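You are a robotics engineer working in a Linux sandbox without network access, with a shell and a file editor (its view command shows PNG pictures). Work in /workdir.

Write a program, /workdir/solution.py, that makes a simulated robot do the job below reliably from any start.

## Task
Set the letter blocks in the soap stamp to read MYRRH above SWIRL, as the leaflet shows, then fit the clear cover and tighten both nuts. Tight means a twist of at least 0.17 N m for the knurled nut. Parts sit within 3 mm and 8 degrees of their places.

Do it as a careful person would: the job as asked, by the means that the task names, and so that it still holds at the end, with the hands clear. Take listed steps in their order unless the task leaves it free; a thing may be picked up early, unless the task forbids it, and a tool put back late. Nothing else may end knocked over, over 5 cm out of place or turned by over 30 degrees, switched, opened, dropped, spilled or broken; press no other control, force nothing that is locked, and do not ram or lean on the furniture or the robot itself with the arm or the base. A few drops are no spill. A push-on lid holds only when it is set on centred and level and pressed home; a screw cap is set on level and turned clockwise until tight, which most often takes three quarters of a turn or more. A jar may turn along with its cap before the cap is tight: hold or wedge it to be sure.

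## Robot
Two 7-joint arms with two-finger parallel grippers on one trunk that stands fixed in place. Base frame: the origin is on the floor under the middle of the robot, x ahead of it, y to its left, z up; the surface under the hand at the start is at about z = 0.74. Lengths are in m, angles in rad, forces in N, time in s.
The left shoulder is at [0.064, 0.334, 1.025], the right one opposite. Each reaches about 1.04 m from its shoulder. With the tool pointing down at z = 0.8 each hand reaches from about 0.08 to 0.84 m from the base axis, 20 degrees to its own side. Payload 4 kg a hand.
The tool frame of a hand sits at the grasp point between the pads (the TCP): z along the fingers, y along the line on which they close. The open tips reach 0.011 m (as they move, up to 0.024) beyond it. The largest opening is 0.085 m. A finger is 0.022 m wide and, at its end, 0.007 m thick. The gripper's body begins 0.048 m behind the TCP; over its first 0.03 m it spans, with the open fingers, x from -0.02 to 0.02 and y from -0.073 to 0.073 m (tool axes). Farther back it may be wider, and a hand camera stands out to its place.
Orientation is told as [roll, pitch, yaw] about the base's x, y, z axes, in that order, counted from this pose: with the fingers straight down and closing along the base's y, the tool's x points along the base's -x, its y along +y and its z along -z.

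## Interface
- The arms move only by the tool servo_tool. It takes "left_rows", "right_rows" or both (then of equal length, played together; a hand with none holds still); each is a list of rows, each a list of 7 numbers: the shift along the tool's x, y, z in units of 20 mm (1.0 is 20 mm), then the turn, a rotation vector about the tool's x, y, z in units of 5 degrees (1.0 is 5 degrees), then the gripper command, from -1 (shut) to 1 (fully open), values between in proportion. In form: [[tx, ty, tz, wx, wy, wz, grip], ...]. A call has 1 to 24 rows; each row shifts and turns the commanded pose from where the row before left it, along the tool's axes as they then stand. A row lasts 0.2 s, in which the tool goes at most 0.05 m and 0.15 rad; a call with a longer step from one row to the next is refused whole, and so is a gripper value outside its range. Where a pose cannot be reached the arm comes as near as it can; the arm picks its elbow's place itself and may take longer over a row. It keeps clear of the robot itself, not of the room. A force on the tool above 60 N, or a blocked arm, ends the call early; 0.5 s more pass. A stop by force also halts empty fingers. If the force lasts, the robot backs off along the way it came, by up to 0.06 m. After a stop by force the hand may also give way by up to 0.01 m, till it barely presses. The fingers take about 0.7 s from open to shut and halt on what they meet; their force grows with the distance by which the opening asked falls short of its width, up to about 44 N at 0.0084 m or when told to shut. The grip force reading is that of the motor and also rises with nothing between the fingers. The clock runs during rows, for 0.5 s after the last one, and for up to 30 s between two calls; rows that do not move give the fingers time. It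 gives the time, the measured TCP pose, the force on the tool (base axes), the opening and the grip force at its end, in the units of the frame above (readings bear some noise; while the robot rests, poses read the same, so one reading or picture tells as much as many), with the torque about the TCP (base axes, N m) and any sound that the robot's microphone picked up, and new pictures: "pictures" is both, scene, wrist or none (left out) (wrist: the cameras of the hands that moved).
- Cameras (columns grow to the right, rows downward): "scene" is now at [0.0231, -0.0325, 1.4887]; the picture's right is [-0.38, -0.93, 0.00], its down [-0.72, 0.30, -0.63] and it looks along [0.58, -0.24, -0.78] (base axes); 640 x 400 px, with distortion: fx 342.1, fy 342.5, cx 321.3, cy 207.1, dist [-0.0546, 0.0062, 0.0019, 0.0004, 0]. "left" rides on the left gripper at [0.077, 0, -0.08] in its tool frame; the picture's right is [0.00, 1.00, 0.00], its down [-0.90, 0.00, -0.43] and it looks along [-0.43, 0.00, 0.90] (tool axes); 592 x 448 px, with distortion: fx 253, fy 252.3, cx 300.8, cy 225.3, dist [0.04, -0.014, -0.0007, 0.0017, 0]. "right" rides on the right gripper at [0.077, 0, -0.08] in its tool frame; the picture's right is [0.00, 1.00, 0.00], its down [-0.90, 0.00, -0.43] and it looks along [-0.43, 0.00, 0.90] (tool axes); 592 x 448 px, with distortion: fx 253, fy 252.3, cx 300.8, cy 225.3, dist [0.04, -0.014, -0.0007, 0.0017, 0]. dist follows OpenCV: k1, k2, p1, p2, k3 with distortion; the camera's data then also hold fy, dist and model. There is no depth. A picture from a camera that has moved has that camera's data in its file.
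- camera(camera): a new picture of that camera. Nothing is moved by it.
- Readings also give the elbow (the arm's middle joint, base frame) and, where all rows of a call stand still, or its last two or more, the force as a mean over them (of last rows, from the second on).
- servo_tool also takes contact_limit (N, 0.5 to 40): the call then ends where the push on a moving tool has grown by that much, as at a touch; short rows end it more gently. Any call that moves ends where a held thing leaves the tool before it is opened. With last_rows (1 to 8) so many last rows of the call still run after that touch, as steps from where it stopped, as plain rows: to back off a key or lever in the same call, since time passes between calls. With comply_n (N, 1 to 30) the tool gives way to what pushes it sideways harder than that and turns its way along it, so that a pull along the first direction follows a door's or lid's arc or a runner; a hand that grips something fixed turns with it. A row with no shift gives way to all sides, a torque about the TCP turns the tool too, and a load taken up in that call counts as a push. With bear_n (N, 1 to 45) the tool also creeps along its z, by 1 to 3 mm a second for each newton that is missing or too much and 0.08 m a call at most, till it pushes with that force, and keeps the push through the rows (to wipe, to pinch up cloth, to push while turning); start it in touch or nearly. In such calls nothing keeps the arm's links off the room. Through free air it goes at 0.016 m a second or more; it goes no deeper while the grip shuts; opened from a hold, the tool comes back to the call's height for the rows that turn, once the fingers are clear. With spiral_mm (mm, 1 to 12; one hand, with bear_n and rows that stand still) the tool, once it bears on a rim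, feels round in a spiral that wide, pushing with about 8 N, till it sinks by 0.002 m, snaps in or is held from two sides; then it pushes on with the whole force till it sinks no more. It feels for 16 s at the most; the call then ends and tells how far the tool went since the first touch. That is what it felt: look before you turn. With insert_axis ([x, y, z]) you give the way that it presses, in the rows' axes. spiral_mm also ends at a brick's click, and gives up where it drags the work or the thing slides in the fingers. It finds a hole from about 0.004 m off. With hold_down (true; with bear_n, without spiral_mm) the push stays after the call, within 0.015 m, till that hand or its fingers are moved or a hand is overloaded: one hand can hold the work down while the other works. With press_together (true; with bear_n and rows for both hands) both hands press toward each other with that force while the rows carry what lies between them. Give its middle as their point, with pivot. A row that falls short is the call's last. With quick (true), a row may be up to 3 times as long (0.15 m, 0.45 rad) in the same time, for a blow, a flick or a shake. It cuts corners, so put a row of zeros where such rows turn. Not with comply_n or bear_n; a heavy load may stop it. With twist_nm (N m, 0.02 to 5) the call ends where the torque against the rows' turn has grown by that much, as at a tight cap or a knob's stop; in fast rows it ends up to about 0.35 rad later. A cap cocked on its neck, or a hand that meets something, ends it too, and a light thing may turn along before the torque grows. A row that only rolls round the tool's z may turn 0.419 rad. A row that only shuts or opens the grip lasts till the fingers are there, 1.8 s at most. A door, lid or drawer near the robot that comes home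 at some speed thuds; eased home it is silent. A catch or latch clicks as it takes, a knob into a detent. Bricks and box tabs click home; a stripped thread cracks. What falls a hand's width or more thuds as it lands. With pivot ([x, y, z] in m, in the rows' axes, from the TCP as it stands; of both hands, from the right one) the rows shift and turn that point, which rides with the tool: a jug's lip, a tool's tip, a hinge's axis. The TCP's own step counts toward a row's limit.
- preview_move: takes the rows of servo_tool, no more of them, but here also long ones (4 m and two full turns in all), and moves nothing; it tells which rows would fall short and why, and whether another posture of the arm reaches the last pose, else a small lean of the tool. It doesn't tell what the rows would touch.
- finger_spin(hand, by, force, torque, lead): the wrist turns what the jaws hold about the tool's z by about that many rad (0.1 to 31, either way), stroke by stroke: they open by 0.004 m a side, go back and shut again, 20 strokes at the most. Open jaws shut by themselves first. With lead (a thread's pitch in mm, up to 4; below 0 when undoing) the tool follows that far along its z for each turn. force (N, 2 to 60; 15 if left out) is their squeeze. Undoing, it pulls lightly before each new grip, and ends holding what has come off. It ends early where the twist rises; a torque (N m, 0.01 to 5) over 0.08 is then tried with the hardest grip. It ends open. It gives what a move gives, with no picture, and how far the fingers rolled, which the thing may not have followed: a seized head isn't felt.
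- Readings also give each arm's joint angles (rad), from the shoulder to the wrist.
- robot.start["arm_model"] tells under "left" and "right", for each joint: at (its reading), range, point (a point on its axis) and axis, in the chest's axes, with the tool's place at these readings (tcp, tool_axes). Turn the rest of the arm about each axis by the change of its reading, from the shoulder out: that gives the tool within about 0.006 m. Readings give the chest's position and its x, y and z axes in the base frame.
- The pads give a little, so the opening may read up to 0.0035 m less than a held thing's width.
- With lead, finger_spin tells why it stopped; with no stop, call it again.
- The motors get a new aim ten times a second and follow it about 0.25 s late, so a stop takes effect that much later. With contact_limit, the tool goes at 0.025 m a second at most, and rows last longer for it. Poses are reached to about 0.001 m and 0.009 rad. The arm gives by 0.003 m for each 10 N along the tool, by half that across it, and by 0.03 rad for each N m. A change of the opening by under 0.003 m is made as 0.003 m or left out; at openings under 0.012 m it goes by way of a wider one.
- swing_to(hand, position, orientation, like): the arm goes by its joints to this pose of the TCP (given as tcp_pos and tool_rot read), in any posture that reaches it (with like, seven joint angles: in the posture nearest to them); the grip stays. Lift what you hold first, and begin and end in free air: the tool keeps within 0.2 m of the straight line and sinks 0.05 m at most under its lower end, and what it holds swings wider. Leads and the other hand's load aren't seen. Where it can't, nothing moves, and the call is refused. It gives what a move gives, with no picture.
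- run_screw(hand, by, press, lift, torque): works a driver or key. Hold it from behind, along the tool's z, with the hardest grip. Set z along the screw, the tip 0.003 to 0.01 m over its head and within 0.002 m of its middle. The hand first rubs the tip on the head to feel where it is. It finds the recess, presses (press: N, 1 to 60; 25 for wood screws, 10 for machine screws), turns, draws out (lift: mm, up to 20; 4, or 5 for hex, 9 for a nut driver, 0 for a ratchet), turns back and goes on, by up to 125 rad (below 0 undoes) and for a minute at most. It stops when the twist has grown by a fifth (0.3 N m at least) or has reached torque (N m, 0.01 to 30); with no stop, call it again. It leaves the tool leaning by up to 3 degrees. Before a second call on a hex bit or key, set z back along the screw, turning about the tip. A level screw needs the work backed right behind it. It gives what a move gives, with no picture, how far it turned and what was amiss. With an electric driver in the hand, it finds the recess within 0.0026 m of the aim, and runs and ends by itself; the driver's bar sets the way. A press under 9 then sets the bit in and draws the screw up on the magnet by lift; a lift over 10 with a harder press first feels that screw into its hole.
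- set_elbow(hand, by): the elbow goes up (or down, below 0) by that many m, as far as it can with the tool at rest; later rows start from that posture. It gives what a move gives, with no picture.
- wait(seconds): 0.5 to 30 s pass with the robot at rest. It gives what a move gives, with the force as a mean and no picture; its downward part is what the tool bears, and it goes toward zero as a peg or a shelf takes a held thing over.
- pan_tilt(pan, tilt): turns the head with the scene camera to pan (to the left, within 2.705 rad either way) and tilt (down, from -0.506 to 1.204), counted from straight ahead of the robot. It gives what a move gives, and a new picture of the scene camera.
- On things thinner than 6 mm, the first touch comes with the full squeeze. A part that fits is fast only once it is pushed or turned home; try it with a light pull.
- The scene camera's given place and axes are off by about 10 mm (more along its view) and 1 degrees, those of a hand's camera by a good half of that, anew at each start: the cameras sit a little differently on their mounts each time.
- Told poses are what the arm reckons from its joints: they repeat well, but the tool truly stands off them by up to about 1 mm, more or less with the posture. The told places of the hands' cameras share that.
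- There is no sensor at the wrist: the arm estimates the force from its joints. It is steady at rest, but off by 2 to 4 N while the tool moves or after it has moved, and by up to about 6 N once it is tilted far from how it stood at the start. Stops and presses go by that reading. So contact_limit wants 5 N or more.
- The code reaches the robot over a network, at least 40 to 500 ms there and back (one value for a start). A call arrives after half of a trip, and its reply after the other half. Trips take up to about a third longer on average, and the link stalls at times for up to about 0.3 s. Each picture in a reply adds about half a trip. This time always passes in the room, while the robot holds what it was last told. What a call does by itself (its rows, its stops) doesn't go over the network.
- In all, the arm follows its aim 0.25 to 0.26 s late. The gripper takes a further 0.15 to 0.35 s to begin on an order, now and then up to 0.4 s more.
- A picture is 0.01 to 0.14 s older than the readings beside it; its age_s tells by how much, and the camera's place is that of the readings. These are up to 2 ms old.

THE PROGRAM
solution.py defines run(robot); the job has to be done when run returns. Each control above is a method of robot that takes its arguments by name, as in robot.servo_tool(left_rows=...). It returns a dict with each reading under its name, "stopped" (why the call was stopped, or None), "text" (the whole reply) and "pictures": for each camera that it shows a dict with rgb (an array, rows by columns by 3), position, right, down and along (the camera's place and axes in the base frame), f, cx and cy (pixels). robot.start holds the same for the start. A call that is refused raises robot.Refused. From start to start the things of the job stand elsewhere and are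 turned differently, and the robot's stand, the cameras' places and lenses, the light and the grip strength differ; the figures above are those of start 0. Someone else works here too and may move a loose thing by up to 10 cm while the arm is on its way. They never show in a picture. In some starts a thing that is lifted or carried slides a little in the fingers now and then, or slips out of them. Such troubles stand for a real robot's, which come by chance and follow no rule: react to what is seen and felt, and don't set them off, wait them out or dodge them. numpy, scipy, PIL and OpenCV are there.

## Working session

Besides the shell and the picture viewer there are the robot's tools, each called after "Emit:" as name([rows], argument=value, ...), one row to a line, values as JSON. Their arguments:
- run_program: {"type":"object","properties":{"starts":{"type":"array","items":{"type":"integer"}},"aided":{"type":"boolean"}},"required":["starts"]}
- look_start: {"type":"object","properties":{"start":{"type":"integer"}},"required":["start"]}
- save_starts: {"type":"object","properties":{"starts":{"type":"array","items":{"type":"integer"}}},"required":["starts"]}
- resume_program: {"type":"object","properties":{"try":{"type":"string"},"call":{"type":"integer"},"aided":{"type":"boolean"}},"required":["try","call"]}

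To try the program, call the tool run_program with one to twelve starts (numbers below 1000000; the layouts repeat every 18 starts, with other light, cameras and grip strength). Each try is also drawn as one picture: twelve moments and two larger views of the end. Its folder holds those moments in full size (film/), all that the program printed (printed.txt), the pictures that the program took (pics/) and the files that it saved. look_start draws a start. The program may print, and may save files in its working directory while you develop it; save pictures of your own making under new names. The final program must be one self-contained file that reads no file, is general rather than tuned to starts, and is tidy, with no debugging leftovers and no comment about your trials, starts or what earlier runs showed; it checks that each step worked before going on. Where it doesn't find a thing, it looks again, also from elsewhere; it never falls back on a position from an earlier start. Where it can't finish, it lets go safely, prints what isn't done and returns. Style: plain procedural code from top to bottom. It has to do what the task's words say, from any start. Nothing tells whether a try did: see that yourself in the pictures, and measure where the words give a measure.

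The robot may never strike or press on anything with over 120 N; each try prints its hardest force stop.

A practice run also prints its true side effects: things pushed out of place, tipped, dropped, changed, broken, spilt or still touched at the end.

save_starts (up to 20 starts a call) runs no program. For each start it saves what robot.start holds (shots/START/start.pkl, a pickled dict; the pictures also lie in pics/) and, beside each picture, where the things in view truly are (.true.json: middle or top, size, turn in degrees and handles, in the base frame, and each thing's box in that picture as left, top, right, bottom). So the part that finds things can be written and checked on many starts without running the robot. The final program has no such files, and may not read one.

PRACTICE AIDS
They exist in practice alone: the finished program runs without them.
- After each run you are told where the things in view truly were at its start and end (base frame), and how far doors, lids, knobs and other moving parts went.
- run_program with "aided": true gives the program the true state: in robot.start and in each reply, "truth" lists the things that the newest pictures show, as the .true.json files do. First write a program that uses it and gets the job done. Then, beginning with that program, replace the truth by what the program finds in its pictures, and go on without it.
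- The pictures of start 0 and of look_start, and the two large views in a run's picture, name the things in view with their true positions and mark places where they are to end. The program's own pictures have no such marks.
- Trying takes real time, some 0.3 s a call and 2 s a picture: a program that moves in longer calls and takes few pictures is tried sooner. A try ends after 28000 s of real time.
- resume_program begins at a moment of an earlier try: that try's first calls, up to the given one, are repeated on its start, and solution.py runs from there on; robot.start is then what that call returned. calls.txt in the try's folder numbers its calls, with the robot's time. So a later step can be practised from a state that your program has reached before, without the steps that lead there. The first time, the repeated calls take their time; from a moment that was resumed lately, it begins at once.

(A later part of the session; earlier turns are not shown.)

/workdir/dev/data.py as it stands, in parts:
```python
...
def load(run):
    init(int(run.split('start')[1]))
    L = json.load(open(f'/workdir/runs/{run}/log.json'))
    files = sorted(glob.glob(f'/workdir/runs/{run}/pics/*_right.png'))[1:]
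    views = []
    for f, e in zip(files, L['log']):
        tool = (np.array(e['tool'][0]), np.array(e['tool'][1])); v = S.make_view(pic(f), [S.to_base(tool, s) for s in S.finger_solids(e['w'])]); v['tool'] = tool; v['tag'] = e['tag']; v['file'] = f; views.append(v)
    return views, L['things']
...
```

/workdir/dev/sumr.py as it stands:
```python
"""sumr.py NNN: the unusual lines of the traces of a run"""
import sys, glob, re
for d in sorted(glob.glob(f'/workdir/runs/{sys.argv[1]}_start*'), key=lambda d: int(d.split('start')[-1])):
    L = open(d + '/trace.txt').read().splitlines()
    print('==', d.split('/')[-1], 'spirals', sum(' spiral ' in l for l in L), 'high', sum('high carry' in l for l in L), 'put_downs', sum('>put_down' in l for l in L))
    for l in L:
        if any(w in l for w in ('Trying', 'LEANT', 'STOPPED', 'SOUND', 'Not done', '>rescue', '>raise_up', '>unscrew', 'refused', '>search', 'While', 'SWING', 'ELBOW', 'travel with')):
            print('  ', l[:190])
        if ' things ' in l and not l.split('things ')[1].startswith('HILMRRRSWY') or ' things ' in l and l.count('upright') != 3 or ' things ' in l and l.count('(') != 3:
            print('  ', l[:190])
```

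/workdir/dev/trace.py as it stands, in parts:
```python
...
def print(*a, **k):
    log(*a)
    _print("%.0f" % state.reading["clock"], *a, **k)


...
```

Emit:
run_program(starts=[324,325,326,327,328,329,330,331,332,333,334,335])

```text
start 324: the program ran to its end; ended at 1125 s after 316 calls; force stops 0; side effects: none; picture: runs/072_start324/film.png
truly, at the start (base frame, m): stamp body middle [0.488, -0.262, 0.768], turned -21.0 degrees; letter m block middle [0.68, -0.195, 0.754], turned 168.0 degrees; letter y block middle [0.734, -0.374, 0.754], turned 18.0 degrees; letter r block middle [0.744, -0.456, 0.754], turned 25.0 degrees; letter r block middle [0.701, -0.648, 0.754], turned 122.0 degrees; letter h block middle [0.417, -0.171, 0.754], turned -96.0 degrees; letter s block middle [0.355, -0.43, 0.754], turned -54.0 degrees; letter w block middle [0.708, -0.564, 0.754], turned 44.0 degrees; letter i block middle [0.688, -0.151, 0.754], turned -100.0 degrees; letter r block middle [0.485, -0.545, 0.754], turned -85.0 degrees; letter l block middle [0.722, -0.199, 0.754], turned -143.0 degrees; stamp cover middle [0.618, -0.302, 0.755], turned -91.0 degrees; knurled nut middle [0.737, -0.125, 0.748], turned 18.0 degrees; knurled nut middle [0.476, -0.355, 0.748], turned -34.0 degrees; letter u block middle [0.56, -0.482, 0.759], turned -90.0 degrees; spacer ring middle [0.491, 0.113, 0.745], turned -90.0 degrees
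truly, at the end (base frame, m): stamp body middle [0.386, -0.22, 0.768], turned 90.0 degrees; letter m block middle [0.404, -0.187, 0.76], turned -90.0 degrees; letter y block middle [0.404, -0.203, 0.76], turned -90.0 degrees; letter r block middle [0.404, -0.236, 0.76], turned -90.0 degrees; letter r block middle [0.368, -0.236, 0.76], turned -90.0 degrees; letter h block middle [0.404, -0.253, 0.76], turned -90.0 degrees; letter s block middle [0.368, -0.187, 0.76], turned -89.0 degrees; letter w block middle [0.368, -0.204, 0.76], turned -89.0 degrees; letter i block middle [0.368, -0.22, 0.76], turned -90.0 degrees; letter r block middle [0.404, -0.22, 0.76], turned -90.0 degrees; letter l block middle [0.368, -0.253, 0.76], turned -90.0 degrees; stamp cover middle [0.386, -0.219, 0.79], turned 90.0 degrees; knurled nut middle [0.386, -0.278, 0.791], turned 76.0 degrees; knurled nut middle [0.386, -0.162, 0.791], turned -43.0 degrees; letter t block middle [0.56, -0.436, 0.759], turned -90.0 degrees; letter u block middle [0.56, -0.482, 0.759], turned -90.0 degrees
1118 Done: the stamp reads MYRRH above SWIRL, the cover is on and both nuts are tight.

start 325: the program ran to its end; ended at 1242 s after 402 calls; force stops 0; side effects: none; picture: runs/072_start325/film.png
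truly, at the start (base frame, m): stamp body middle [0.468, -0.24, 0.768], turned 95.0 degrees; letter m block middle [0.56, -0.121, 0.754], turned 136.0 degrees; letter y block middle [0.685, -0.684, 0.754], turned 77.0 degrees; letter r block middle [0.719, -0.559, 0.754], turned -5.0 degrees; letter r block middle [0.601, -0.336, 0.754], turned -168.0 degrees; letter h block middle [0.73, -0.046, 0.754], turned 128.0 degrees; letter s block middle [0.822, -0.54, 0.754], turned 93.0 degrees; letter w block middle [0.533, -0.379, 0.754], turned 51.0 degrees; letter i block middle [0.759, -0.182, 0.754], turned -97.0 degrees; letter r block middle [0.534, -0.561, 0.754], turned -149.0 degrees; letter l block middle [0.758, -0.117, 0.754], turned 105.0 degrees; stamp cover middle [0.705, -0.277, 0.755], turned -1.0 degrees; knurled nut middle [0.731, -0.402, 0.748], turned -133.0 degrees; knurled nut middle [0.513, -0.61, 0.748], turned -62.0 degrees; letter u block middle [0.61, -0.482, 0.759], turned -90.0 degrees; letter t block middle [0.61, -0.436, 0.759], turned -90.0 degrees
truly, at the end (base frame, m): stamp body middle [0.386, -0.22, 0.768], turned 90.0 degrees; letter m block middle [0.404, -0.187, 0.76], turned -90.0 degrees; letter y block middle [0.404, -0.204, 0.76], turned -90.0 degrees; letter r block middle [0.368, -0.236, 0.76], turned -90.0 degrees; letter r block middle [0.404, -0.22, 0.76], turned -90.0 degrees; letter h block middle [0.404, -0.253, 0.76], turned -90.0 degrees; letter s block middle [0.368, -0.187, 0.76], turned -90.0 degrees; letter w block middle [0.368, -0.203, 0.76], turned -90.0 degrees; letter i block middle [0.368, -0.22, 0.76], turned -90.0 degrees; letter r block middle [0.404, -0.236, 0.76], turned -90.0 degrees; letter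 l block middle [0.368, -0.253, 0.76], turned -90.0 degrees; stamp cover middle [0.386, -0.22, 0.79], turned -90.0 degrees; knurled nut middle [0.385, -0.162, 0.791], turned -135.0 degrees; knurled nut middle [0.386, -0.278, 0.791], turned 116.0 degrees; spacer ring middle [0.546, 0.17, 0.745], turned -90.0 degrees; letter t block middle [0.61, -0.436, 0.759], turned -90.0 degrees
160 Trying again to set Y in socket 2: the part slipped out of the fingers.
183 Trying again to set Y in socket 2: the part slipped out of the fingers.
1233 Done: the stamp reads MYRRH above SWIRL, the cover is on and both nuts are tight.

start 326: the program ran to its end; ended at 1127 s after 336 calls; force stops 0; side effects: none; picture: runs/072_start326/film.png
truly, at the start (base frame, m): stamp body middle [0.408, -0.416, 0.768], turned 101.0 degrees; letter m block middle [0.507, -0.272, 0.754], turned 74.0 degrees; letter y block middle [0.54, -0.456, 0.754], turned 168.0 degrees; letter r block middle [0.717, -0.46, 0.754], turned -17.0 degrees; letter r block middle [0.512, -0.593, 0.754], turned 25.0 degrees; letter h block middle [0.708, -0.172, 0.754], turned -88.0 degrees; letter s block middle [0.5, -0.461, 0.754], turned 107.0 degrees; letter w block middle [0.776, -0.658, 0.754], turned 142.0 degrees; letter i block middle [0.718, -0.416, 0.754], turned -19.0 degrees; letter r block middle [0.438, -0.255, 0.754], turned 39.0 degrees; letter l block middle [0.541, -0.374, 0.754], turned -9.0 degrees; stamp cover middle [0.633, -0.381, 0.755], turned 91.0 degrees; knurled nut middle [0.492, -0.333, 0.748], turned 4.0 degrees; knurled nut middle [0.407, -0.65, 0.748], turned -88.0 degrees; spacer ring middle [0.491, 0.013, 0.745], turned -90.0 degrees; spacer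 ring middle [0.496, 0.07, 0.745], turned -90.0 degrees
truly, at the end (base frame, m): stamp body middle [0.385, -0.221, 0.768], turned 90.0 degrees; letter m block middle [0.403, -0.188, 0.76], turned -90.0 degrees; letter y block middle [0.403, -0.205, 0.76], turned -90.0 degrees; letter r block middle [0.367, -0.237, 0.76], turned -90.0 degrees; letter r block middle [0.403, -0.237, 0.76], turned -90.0 degrees; letter h block middle [0.403, -0.254, 0.76], turned -90.0 degrees; letter s block middle [0.367, -0.188, 0.76], turned -90.0 degrees; letter w block middle [0.367, -0.205, 0.76], turned -90.0 degrees; letter i block middle [0.367, -0.221, 0.76], turned -90.0 degrees; letter r block middle [0.403, -0.221, 0.76], turned -90.0 degrees; letter l block middle [0.367, -0.254, 0.76], turned -90.0 degrees; stamp cover middle [0.385, -0.221, 0.79], turned 90.0 degrees; knurled nut middle [0.385, -0.163, 0.791], turned 5.0 degrees; knurled nut middle [0.385, -0.279, 0.791], turned 89.0 degrees; dish slat middle [0.508, 0.42, 0.744], turned -88.0 degrees; letter t block middle [0.56, -0.536, 0.759], turned -90.0 degrees
1119 Done: the stamp reads MYRRH above SWIRL, the cover is on and both nuts are tight.

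start 327: the program ran to its end; ended at 1169 s after 329 calls; force stops 0; side effects: none; picture: runs/072_start327/film.png
truly, at the start (base frame, m): stamp body middle [0.478, -0.341, 0.768], turned 89.0 degrees; letter m block middle [0.711, -0.241, 0.754], turned 90.0 degrees; letter y block middle [0.677, -0.639, 0.754], turned 177.0 degrees; letter r block middle [0.45, -0.615, 0.754], turned 135.0 degrees; letter r block middle [0.711, -0.487, 0.754], turned 169.0 degrees; letter h block middle [0.467, -0.233, 0.754], turned 122.0 degrees; letter s block middle [0.736, -0.632, 0.754], turned 83.0 degrees; letter w block middle [0.427, -0.449, 0.754], turned 57.0 degrees; letter i block middle [0.698, -0.087, 0.754], turned 127.0 degrees; letter r block middle [0.386, -0.454, 0.754], turned -163.0 degrees; letter l block middle [0.372, -0.146, 0.754], turned 140.0 degrees; stamp cover middle [0.646, -0.36, 0.755], turned -88.0 degrees; knurled nut middle [0.408, -0.091, 0.748], turned 178.0 degrees; knurled nut middle [0.796, -0.586, 0.748], turned -83.0 degrees; letter u block middle [0.56, -0.532, 0.759], turned -90.0 degrees; letter t block middle [0.56, -0.486, 0.759], turned -90.0 degrees
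truly, at the end (base frame, m): stamp body middle [0.385, -0.22, 0.768], turned 90.0 degrees; letter m block middle [0.403, -0.187, 0.76], turned -90.0 degrees; letter y block middle [0.403, -0.203, 0.76], turned -90.0 degrees; letter r block middle [0.368, -0.236, 0.76], turned -90.0 degrees; letter r block middle [0.404, -0.236, 0.76], turned -90.0 degrees; letter h block middle [0.404, -0.252, 0.76], turned -90.0 degrees; letter s block middle [0.367, -0.187, 0.76], turned -89.0 degrees; letter w block middle [0.367, -0.203, 0.76], turned -90.0 degrees; letter i block middle [0.368, -0.22, 0.76], turned -90.0 degrees; letter r block middle [0.404, -0.22, 0.76], turned -90.0 degrees; letter l block middle [0.368, -0.253, 0.76], turned -90.0 degrees; stamp cover middle [0.386, -0.22, 0.79], turned -90.0 degrees; knurled nut middle [0.385, -0.162, 0.791], turned -175.0 degrees; knurled nut middle [0.386, -0.278, 0.791], turned 117.0 degrees; letter t block middle [0.56, -0.486, 0.759], turned -90.0 degrees; dowelled rail middle [0.578, 0.27, 0.799], turned -90.0 degrees
1160 Done: the stamp reads MYRRH above SWIRL, the cover is on and both nuts are tight.

start 328: the program ran to its end; ended at 1128 s after 357 calls; force stops 0; side effects: none; picture: runs/072_start328/film.png
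truly, at the start (base frame, m): stamp body middle [0.538, -0.408, 0.768], turned -90.0 degrees; letter m block middle [0.421, -0.211, 0.754], turned -12.0 degrees; letter y block middle [0.456, -0.539, 0.754], turned -124.0 degrees; letter r block middle [0.405, -0.727, 0.754], turned -15.0 degrees; letter r block middle [0.454, -0.432, 0.754], turned -84.0 degrees; letter h block middle [0.697, -0.243, 0.754], turned -39.0 degrees; letter s block middle [0.532, -0.719, 0.749], turned -57.0 degrees; letter w block middle [0.672, -0.638, 0.754], turned -43.0 degrees; letter i block middle [0.471, -0.111, 0.754], turned -46.0 degrees; letter r block middle [0.724, -0.668, 0.754], turned -72.0 degrees; letter l block middle [0.431, -0.322, 0.754], turned -95.0 degrees; stamp cover middle [0.646, -0.403, 0.755], turned -92.0 degrees; knurled nut middle [0.634, -0.054, 0.748], turned -70.0 degrees; knurled nut middle [0.69, -0.709, 0.748], turned -101.0 degrees; spacer ring middle [0.491, 0.013, 0.745], turned -90.0 degrees; spacer ring middle [0.496, 0.07, 0.745], turned -90.0 degrees
truly, at the end (base frame, m): stamp body middle [0.385, -0.219, 0.768], turned -90.0 degrees; letter m block middle [0.403, -0.186, 0.76], turned -90.0 degrees; letter y block middle [0.403, -0.203, 0.76], turned -91.0 degrees; letter r block middle [0.367, -0.236, 0.76], turned -90.0 degrees; letter r block middle [0.403, -0.219, 0.76], turned -90.0 degrees; letter h block middle [0.403, -0.252, 0.76], turned -90.0 degrees; letter s block middle [0.367, -0.186, 0.76], turned -90.0 degrees; letter w block middle [0.367, -0.203, 0.76], turned -90.0 degrees; letter i block middle [0.367, -0.219, 0.76], turned -90.0 degrees; letter r block middle [0.403, -0.236, 0.76], turned -91.0 degrees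; letter l block middle [0.367, -0.252, 0.76], turned -90.0 degrees; stamp cover middle [0.385, -0.219, 0.79], turned -90.0 degrees; knurled nut middle [0.385, -0.161, 0.791], turned -77.0 degrees; knurled nut middle [0.385, -0.277, 0.791], turned 163.0 degrees; dish slat middle [0.508, 0.42, 0.744], turned -87.0 degrees; letter t block middle [0.551, -0.532, 0.759], turned -93.0 degrees
1120 Done: the stamp reads MYRRH above SWIRL, the cover is on and both nuts are tight.

start 329: the program ran to its end; ended at 1140 s after 356 calls; force stops 0; side effects: none; picture: runs/072_start329/film.png
truly, at the start (base frame, m): stamp body middle [0.617, -0.432, 0.768], turned -21.0 degrees; letter m block middle [0.5, -0.124, 0.754], turned 118.0 degrees; letter y block middle [0.478, -0.671, 0.754], turned 57.0 degrees; letter r block middle [0.782, -0.546, 0.754], turned -7.0 degrees; letter r block middle [0.751, -0.375, 0.754], turned -14.0 degrees; letter h block middle [0.726, -0.268, 0.754], turned -163.0 degrees; letter s block middle [0.565, -0.749, 0.754], turned 135.0 degrees; letter w block middle [0.703, -0.755, 0.754], turned 6.0 degrees; letter i block middle [0.768, -0.284, 0.754], turned 131.0 degrees; letter r block middle [0.445, -0.362, 0.754], turned -34.0 degrees; letter l block middle [0.609, -0.041, 0.754], turned 79.0 degrees; stamp cover middle [0.426, -0.221, 0.755], turned -25.0 degrees; knurled nut middle [0.555, -0.035, 0.748], turned -35.0 degrees; knurled nut middle [0.451, -0.552, 0.748], turned -102.0 degrees; letter t block middle [0.61, -0.536, 0.759], turned -90.0 degrees; letter u block middle [0.61, -0.582, 0.759], turned -90.0 degrees
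truly, at the end (base frame, m): stamp body middle [0.386, -0.221, 0.768], turned 90.0 degrees; letter m block middle [0.404, -0.187, 0.76], turned -90.0 degrees; letter y block middle [0.404, -0.204, 0.76], turned -90.0 degrees; letter r block middle [0.368, -0.237, 0.76], turned -90.0 degrees; letter r block middle [0.404, -0.22, 0.76], turned -90.0 degrees; letter h block middle [0.404, -0.253, 0.76], turned -89.0 degrees; letter s block middle [0.368, -0.188, 0.76], turned -90.0 degrees; letter w block middle [0.368, -0.204, 0.76], turned -90.0 degrees; letter i block middle [0.368, -0.221, 0.76], turned -90.0 degrees; letter r block middle [0.404, -0.237, 0.76], turned -90.0 degrees; letter l block middle [0.368, -0.253, 0.76], turned -90.0 degrees; stamp cover middle [0.386, -0.22, 0.79], turned 90.0 degrees; knurled nut middle [0.385, -0.163, 0.791], turned -37.0 degrees; knurled nut middle [0.386, -0.279, 0.791], turned 75.0 degrees; dish slat middle [0.558, 0.42, 0.744], turned -88.0 degrees; letter t block middle [0.61, -0.536, 0.759], turned -90.0 degrees
257 Trying again to set S in socket 6: the fingers did not close on the part as they should.
1132 Done: the stamp reads MYRRH above SWIRL, the cover is on and both nuts are tight.

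start 330: the program ran to its end; ended at 1033 s after 306 calls; force stops 0; side effects: none; picture: runs/072_start330/film.png
truly, at the start (base frame, m): stamp body middle [0.538, -0.25, 0.768], turned -90.0 degrees; letter m block middle [0.615, -0.192, 0.754], turned -177.0 degrees; letter y block middle [0.721, -0.508, 0.754], turned -131.0 degrees; letter r block middle [0.451, -0.439, 0.754], turned 168.0 degrees; letter r block middle [0.619, -0.235, 0.754], turned 140.0 degrees; letter h block middle [0.716, -0.085, 0.754], turned -1.0 degrees; letter s block middle [0.491, -0.469, 0.754], turned -119.0 degrees; letter w block middle [0.615, -0.3, 0.754], turned -110.0 degrees; letter i block middle [0.425, 0.047, 0.754], turned -3.0 degrees; letter r block middle [0.667, -0.513, 0.754], turned -144.0 degrees; letter l block middle [0.48, -0.086, 0.754], turned -37.0 degrees; stamp cover middle [0.686, -0.301, 0.755], turned -90.0 degrees; knurled nut middle [0.436, -0.281, 0.748], turned -172.0 degrees; knurled nut middle [0.392, -0.3, 0.748], turned 86.0 degrees; letter u block middle [0.56, -0.432, 0.759], turned -90.0 degrees; letter holder middle [0.588, -0.455, 0.748], turned -90.0 degrees
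truly, at the end (base frame, m): stamp body middle [0.384, -0.179, 0.768], turned -90.0 degrees; letter m block middle [0.402, -0.147, 0.76], turned -90.0 degrees; letter y block middle [0.402, -0.163, 0.76], turned -90.0 degrees; letter r block middle [0.402, -0.196, 0.76], turned -90.0 degrees; letter r block middle [0.402, -0.179, 0.76], turned -90.0 degrees; letter h block middle [0.402, -0.212, 0.76], turned -90.0 degrees; letter s block middle [0.366, -0.146, 0.76], turned -90.0 degrees; letter w block middle [0.366, -0.163, 0.76], turned -90.0 degrees; letter i block middle [0.366, -0.179, 0.76], turned -90.0 degrees; letter r block middle [0.366, -0.196, 0.76], turned -90.0 degrees; letter l block middle [0.366, -0.212, 0.76], turned -90.0 degrees; stamp cover middle [0.384, -0.179, 0.79], turned -90.0 degrees; knurled nut middle [0.384, -0.121, 0.791], turned 157.0 degrees; knurled nut middle [0.384, -0.237, 0.791], turned -135.0 degrees; spacer ring middle [0.496, 0.22, 0.745], turned -90.0 degrees; letter u block middle [0.56, -0.432, 0.759], turned -90.0 degrees
1025 Done: the stamp reads MYRRH above SWIRL, the cover is on and both nuts are tight.

start 331: the program ran to its end; ended at 1054 s after 324 calls; force stops 0; side effects: none; picture: runs/072_start331/film.png
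truly, at the start (base frame, m): stamp body middle [0.538, -0.41, 0.768], turned -93.0 degrees; letter m block middle [0.412, -0.401, 0.754], turned 171.0 degrees; letter y block middle [0.364, -0.527, 0.754], turned 115.0 degrees; letter r block middle [0.684, -0.531, 0.754], turned 165.0 degrees; letter r block middle [0.621, -0.726, 0.754], turned 71.0 degrees; letter h block middle [0.541, -0.064, 0.754], turned -36.0 degrees; letter s block middle [0.447, -0.364, 0.754], turned -31.0 degrees; letter w block middle [0.618, -0.482, 0.754], turned 144.0 degrees; letter i block middle [0.407, -0.36, 0.754], turned 49.0 degrees; letter r block middle [0.627, -0.372, 0.754], turned -164.0 degrees; letter l block middle [0.477, -0.242, 0.754], turned -172.0 degrees; stamp cover middle [0.703, -0.296, 0.755], turned 76.0 degrees; knurled nut middle [0.792, -0.148, 0.748], turned 61.0 degrees; knurled nut middle [0.353, -0.589, 0.748], turned -28.0 degrees; letter u block middle [0.56, -0.582, 0.759], turned -90.0 degrees; letter t block middle [0.56, -0.536, 0.759], turned -90.0 degrees
truly, at the end (base frame, m): stamp body middle [0.387, -0.22, 0.768], turned -90.0 degrees; letter m block middle [0.405, -0.187, 0.76], turned -90.0 degrees; letter y block middle [0.405, -0.203, 0.76], turned -90.0 degrees; letter r block middle [0.406, -0.237, 0.76], turned -90.0 degrees; letter r block middle [0.37, -0.237, 0.76], turned -90.0 degrees; letter h block middle [0.406, -0.253, 0.76], turned -90.0 degrees; letter s block middle [0.369, -0.187, 0.76], turned -90.0 degrees; letter w block middle [0.369, -0.204, 0.76], turned -89.0 degrees; letter i block middle [0.37, -0.22, 0.76], turned -90.0 degrees; letter r block middle [0.406, -0.22, 0.76], turned -90.0 degrees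; letter l block middle [0.37, -0.253, 0.76], turned -90.0 degrees; stamp cover middle [0.388, -0.22, 0.79], turned 90.0 degrees; knurled nut middle [0.388, -0.278, 0.791], turned -84.0 degrees; knurled nut middle [0.387, -0.162, 0.791], turned -32.0 degrees; dish slat middle [0.508, 0.42, 0.744], turned -88.0 degrees; dowelled rail middle [0.578, 0.22, 0.799], turned -90.0 degrees
1046 Done: the stamp reads MYRRH above SWIRL, the cover is on and both nuts are tight.

start 332: the program ran to its end; ended at 1057 s after 327 calls; force stops 0; side effects: none; picture: runs/072_start332/film.png
truly, at the start (base frame, m): stamp body middle [0.599, -0.263, 0.768], turned -95.0 degrees; letter m block middle [0.752, -0.098, 0.754], turned 63.0 degrees; letter y block middle [0.413, -0.401, 0.754], turned -148.0 degrees; letter r block middle [0.751, -0.469, 0.754], turned -76.0 degrees; letter r block middle [0.518, -0.375, 0.754], turned -79.0 degrees; letter h block middle [0.739, -0.422, 0.754], turned -157.0 degrees; letter s block middle [0.482, -0.503, 0.754], turned -69.0 degrees; letter w block middle [0.439, -0.551, 0.754], turned 148.0 degrees; letter i block middle [0.78, -0.273, 0.754], turned -31.0 degrees; letter r block middle [0.719, -0.523, 0.754], turned 36.0 degrees; letter l block middle [0.499, -0.007, 0.754], turned 5.0 degrees; stamp cover middle [0.706, -0.268, 0.755], turned -98.0 degrees; knurled nut middle [0.778, -0.224, 0.748], turned -108.0 degrees; knurled nut middle [0.492, -0.248, 0.748], turned -33.0 degrees; fresh bar of swirled soap middle [0.07, -0.646, 0.966], turned 180.0 degrees; letter n block middle [0.61, -0.068, 0.759], turned -90.0 degrees
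truly, at the end (base frame, m): stamp body middle [0.385, -0.219, 0.768], turned -90.0 degrees; letter m block middle [0.403, -0.187, 0.76], turned -90.0 degrees; letter y block middle [0.403, -0.203, 0.76], turned -90.0 degrees; letter r block middle [0.403, -0.236, 0.76], turned -90.0 degrees; letter r block middle [0.403, -0.219, 0.76], turned -90.0 degrees; letter h block middle [0.403, -0.252, 0.76], turned -90.0 degrees; letter s block middle [0.367, -0.186, 0.76], turned -90.0 degrees; letter w block middle [0.367, -0.203, 0.76], turned -90.0 degrees; letter i block middle [0.367, -0.219, 0.76], turned -90.0 degrees; letter r block middle [0.367, -0.236, 0.76], turned -90.0 degrees; letter l block middle [0.367, -0.252, 0.76], turned -90.0 degrees; stamp cover middle [0.385, -0.219, 0.79], turned -90.0 degrees; knurled nut middle [0.385, -0.277, 0.791], turned 102.0 degrees; knurled nut middle [0.385, -0.161, 0.791], turned -42.0 degrees; spacer ring middle [0.546, 0.22, 0.745], turned -90.0 degrees; spacer ring middle [0.541, 0.163, 0.745], turned -90.0 degrees
1049 Done: the stamp reads MYRRH above SWIRL, the cover is on and both nuts are tight.

start 333: the program ran to its end; ended at 984 s after 296 calls; force stops 0; side effects: none; picture: runs/072_start333/film.png
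truly, at the start (base frame, m): stamp body middle [0.368, -0.115, 0.768], turned -113.0 degrees; letter m block middle [0.6, -0.272, 0.754], turned 94.0 degrees; letter y block middle [0.566, -0.627, 0.754], turned 127.0 degrees; letter r block middle [0.65, -0.197, 0.754], turned 169.0 degrees; letter r block middle [0.545, -0.185, 0.754], turned 163.0 degrees; letter h block middle [0.427, 0.026, 0.754], turned 77.0 degrees; letter s block middle [0.554, -0.312, 0.754], turned -68.0 degrees; letter w block middle [0.707, -0.521, 0.754], turned 127.0 degrees; letter i block middle [0.673, -0.277, 0.754], turned -32.0 degrees; letter r block middle [0.389, -0.583, 0.754], turned 105.0 degrees; letter l block middle [0.477, -0.061, 0.754], turned -67.0 degrees; stamp cover middle [0.391, -0.411, 0.755], turned -105.0 degrees; knurled nut middle [0.587, -0.221, 0.748], turned 117.0 degrees; knurled nut middle [0.469, -0.22, 0.748], turned -69.0 degrees; letter n block middle [0.56, -0.068, 0.759], turned -90.0 degrees; letter o block middle [0.56, -0.114, 0.759], turned -90.0 degrees
truly, at the end (base frame, m): stamp body middle [0.385, -0.22, 0.768], turned -90.0 degrees; letter m block middle [0.403, -0.187, 0.76], turned -90.0 degrees; letter y block middle [0.403, -0.204, 0.76], turned -90.0 degrees; letter r block middle [0.404, -0.237, 0.76], turned -90.0 degrees; letter r block middle [0.403, -0.22, 0.76], turned -90.0 degrees; letter h block middle [0.404, -0.253, 0.76], turned -90.0 degrees; letter s block middle [0.367, -0.188, 0.76], turned -90.0 degrees; letter w block middle [0.367, -0.204, 0.76], turned -90.0 degrees; letter i block middle [0.367, -0.22, 0.76], turned -90.0 degrees; letter r block middle [0.367, -0.237, 0.76], turned -90.0 degrees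; letter l block middle [0.367, -0.254, 0.76], turned -90.0 degrees; stamp cover middle [0.385, -0.22, 0.79], turned -91.0 degrees; knurled nut middle [0.385, -0.278, 0.791], turned -72.0 degrees; knurled nut middle [0.385, -0.162, 0.791], turned -82.0 degrees; spacer ring middle [0.496, 0.22, 0.745], turned -90.0 degrees; letter u block middle [0.56, -0.432, 0.759], turned -90.0 degrees
976 Done: the stamp reads MYRRH above SWIRL, the cover is on and both nuts are tight.

start 334: the program ran to its end; ended at 1074 s after 341 calls; force stops 0; side effects: none; picture: runs/072_start334/film.png
truly, at the start (base frame, m): stamp body middle [0.668, -0.225, 0.768], turned -85.0 degrees; letter m block middle [0.661, 0.082, 0.754], turned -22.0 degrees; letter y block middle [0.573, -0.256, 0.754], turned 165.0 degrees; letter r block middle [0.84, -0.174, 0.754], turned -127.0 degrees; letter r block middle [0.553, -0.171, 0.754], turned 179.0 degrees; letter h block middle [0.529, 0.062, 0.754], turned -170.0 degrees; letter s block middle [0.602, -0.425, 0.754], turned 49.0 degrees; letter w block middle [0.545, -0.462, 0.754], turned 46.0 degrees; letter i block middle [0.655, -0.337, 0.754], turned -153.0 degrees; letter r block middle [0.718, -0.593, 0.754], turned 27.0 degrees; letter l block middle [0.773, -0.081, 0.754], turned -64.0 degrees; stamp cover middle [0.763, -0.25, 0.755], turned -87.0 degrees; knurled nut middle [0.476, -0.057, 0.748], turned 168.0 degrees; knurled nut middle [0.847, -0.096, 0.748], turned -94.0 degrees; letter n block middle [0.66, -0.068, 0.759], turned -90.0 degrees; letter o block middle [0.66, -0.114, 0.759], turned -90.0 degrees
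truly, at the end (base frame, m): stamp body middle [0.385, -0.22, 0.768], turned -90.0 degrees; letter m block middle [0.403, -0.187, 0.76], turned -90.0 degrees; letter y block middle [0.403, -0.204, 0.76], turned -90.0 degrees; letter r block middle [0.403, -0.237, 0.76], turned -90.0 degrees; letter r block middle [0.403, -0.22, 0.76], turned -90.0 degrees; letter h block middle [0.403, -0.253, 0.76], turned -90.0 degrees; letter s block middle [0.367, -0.187, 0.76], turned -90.0 degrees; letter w block middle [0.367, -0.204, 0.76], turned -90.0 degrees; letter i block middle [0.367, -0.22, 0.76], turned -89.0 degrees; letter r block middle [0.367, -0.237, 0.76], turned -90.0 degrees; letter l block middle [0.367, -0.253, 0.76], turned -90.0 degrees; stamp cover middle [0.384, -0.221, 0.79], turned -90.0 degrees; knurled nut middle [0.385, -0.162, 0.791], turned 164.0 degrees; knurled nut middle [0.385, -0.278, 0.791], turned 81.0 degrees; spacer ring middle [0.596, 0.22, 0.745], turned -90.0 degrees; spacer ring middle [0.591, 0.163, 0.745], turned -90.0 degrees
1067 Done: the stamp reads MYRRH above SWIRL, the cover is on and both nuts are tight.

start 335: the program ran to its end; ended at 1104 s after 353 calls; force stops 0; side effects: none; picture: runs/072_start335/film.png
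truly, at the start (base frame, m): stamp body middle [0.588, -0.3, 0.768], turned -90.0 degrees; letter m block middle [0.744, -0.122, 0.754], turned 21.0 degrees; letter y block middle [0.787, -0.312, 0.754], turned 67.0 degrees; letter r block middle [0.648, -0.295, 0.754], turned -9.0 degrees; letter r block middle [0.481, -0.298, 0.754], turned 63.0 degrees; letter h block middle [0.472, -0.091, 0.754], turned 177.0 degrees; letter s block middle [0.751, -0.474, 0.754], turned 2.0 degrees; letter w block middle [0.55, -0.621, 0.754], turned -32.0 degrees; letter i block middle [0.546, -0.46, 0.754], turned -147.0 degrees; letter r block middle [0.796, -0.252, 0.754], turned 152.0 degrees; letter l block middle [0.505, -0.181, 0.754], turned 100.0 degrees; stamp cover middle [0.713, -0.3, 0.755], turned -87.0 degrees; knurled nut middle [0.784, -0.168, 0.748], turned -74.0 degrees; knurled nut middle [0.552, -0.407, 0.748], turned -43.0 degrees; letter t block middle [0.61, -0.436, 0.759], turned -90.0 degrees; letter u block middle [0.61, -0.482, 0.759], turned -90.0 degrees
truly, at the end (base frame, m): stamp body middle [0.387, -0.22, 0.768], turned -90.0 degrees; letter m block middle [0.405, -0.187, 0.76], turned -89.0 degrees; letter y block middle [0.405, -0.203, 0.76], turned -90.0 degrees; letter r block middle [0.405, -0.219, 0.76], turned -90.0 degrees; letter r block middle [0.405, -0.236, 0.76], turned -89.0 degrees; letter h block middle [0.405, -0.252, 0.76], turned -90.0 degrees; letter s block middle [0.369, -0.187, 0.76], turned -90.0 degrees; letter w block middle [0.369, -0.203, 0.76], turned -90.0 degrees; letter i block middle [0.369, -0.22, 0.76], turned -90.0 degrees; letter r block middle [0.369, -0.237, 0.76], turned -89.0 degrees; letter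 l block middle [0.369, -0.253, 0.76], turned -89.0 degrees; stamp cover middle [0.388, -0.219, 0.79], turned -89.0 degrees; knurled nut middle [0.387, -0.278, 0.791], turned 137.0 degrees; knurled nut middle [0.387, -0.162, 0.791], turned -44.0 degrees; spacer ring middle [0.546, 0.17, 0.745], turned -90.0 degrees; letter t block middle [0.61, -0.436, 0.759], turned -90.0 degrees
1096 Done: the stamp reads MYRRH above SWIRL, the cover is on and both nuts are tight.
```

```bash
cd /workdir; python3 dev/final.py dev/clean_072.py; python3 dev/sumr.py 072 | cut -c1-170 | head -60; python3 - <<'EOF'
import json, glob
for f in sorted(glob.glob('/workdir/shots/4018/pics/*.true.json')):
    d = json.load(open(f)); d = d if isinstance(d, list) else d.get('things', d)
    print([(t['name'], t.get('middle'), t.get('turn', t.get('turned'))) for t in d if 'holder' in t['name'] or ' t ' in t['name']])
EOF
```

```text
2040 lines
== 072_start324 spirals 3 high 1 put_downs 2
== 072_start325 spirals 0 high 0 put_downs 8
     157.4 STOPPED stopped in row 8 (right hand): the held thing left the tool; the commanded pose is now the measured one [0.52, -0.2683, 0.8112]
     159.5 Trying again to set Y in socket 2: the part slipped out of the fingers.
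     164.6 >search ('find_stamp', array([ 0.468, -0.24 ,  0.758]))
     179.7 STOPPED stopped in row 12 (right hand): the held thing left the tool; the commanded pose is now the measured one [0.5448, -0.265, 0.8012]
     182.8 Trying again to set Y in socket 2: the part slipped out of the fingers.
     190.6 >search ('find_stamp', array([ 0.468, -0.24 ,  0.758]))
== 072_start326 spirals 1 high 1 put_downs 3
== 072_start327 spirals 2 high 1 put_downs 4
== 072_start328 spirals 0 high 0 put_downs 6
      72.0 things HILMRRRWY AENOTU [('nut', 'upright'), ('cover', 'upright'), ('nut', 'upright'), ('block', 'face')]
      72.0 >raise_up block  face [ 0.5275 -0.7223  0.749 ] -148 s0.97
     124.5 >raise_up block  face [ 0.406  -0.5194  0.749 ] 90 s0.98
== 072_start329 spirals 2 high 0 put_downs 5
     257.3 Trying again to set S in socket 6: the fingers did not close on the part as they should.
     262.7 >search ('find_stamp', array([ 0.617, -0.432,  0.758]))
== 072_start330 spirals 2 high 0 put_downs 3
== 072_start331 spirals 2 high 0 put_downs 4
== 072_start332 spirals 0 high 0 put_downs 5
== 072_start333 spirals 0 high 0 put_downs 2
== 072_start334 spirals 1 high 0 put_downs 6
== 072_start335 spirals 1 high 0 put_downs 6
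[]
[]
[]
```

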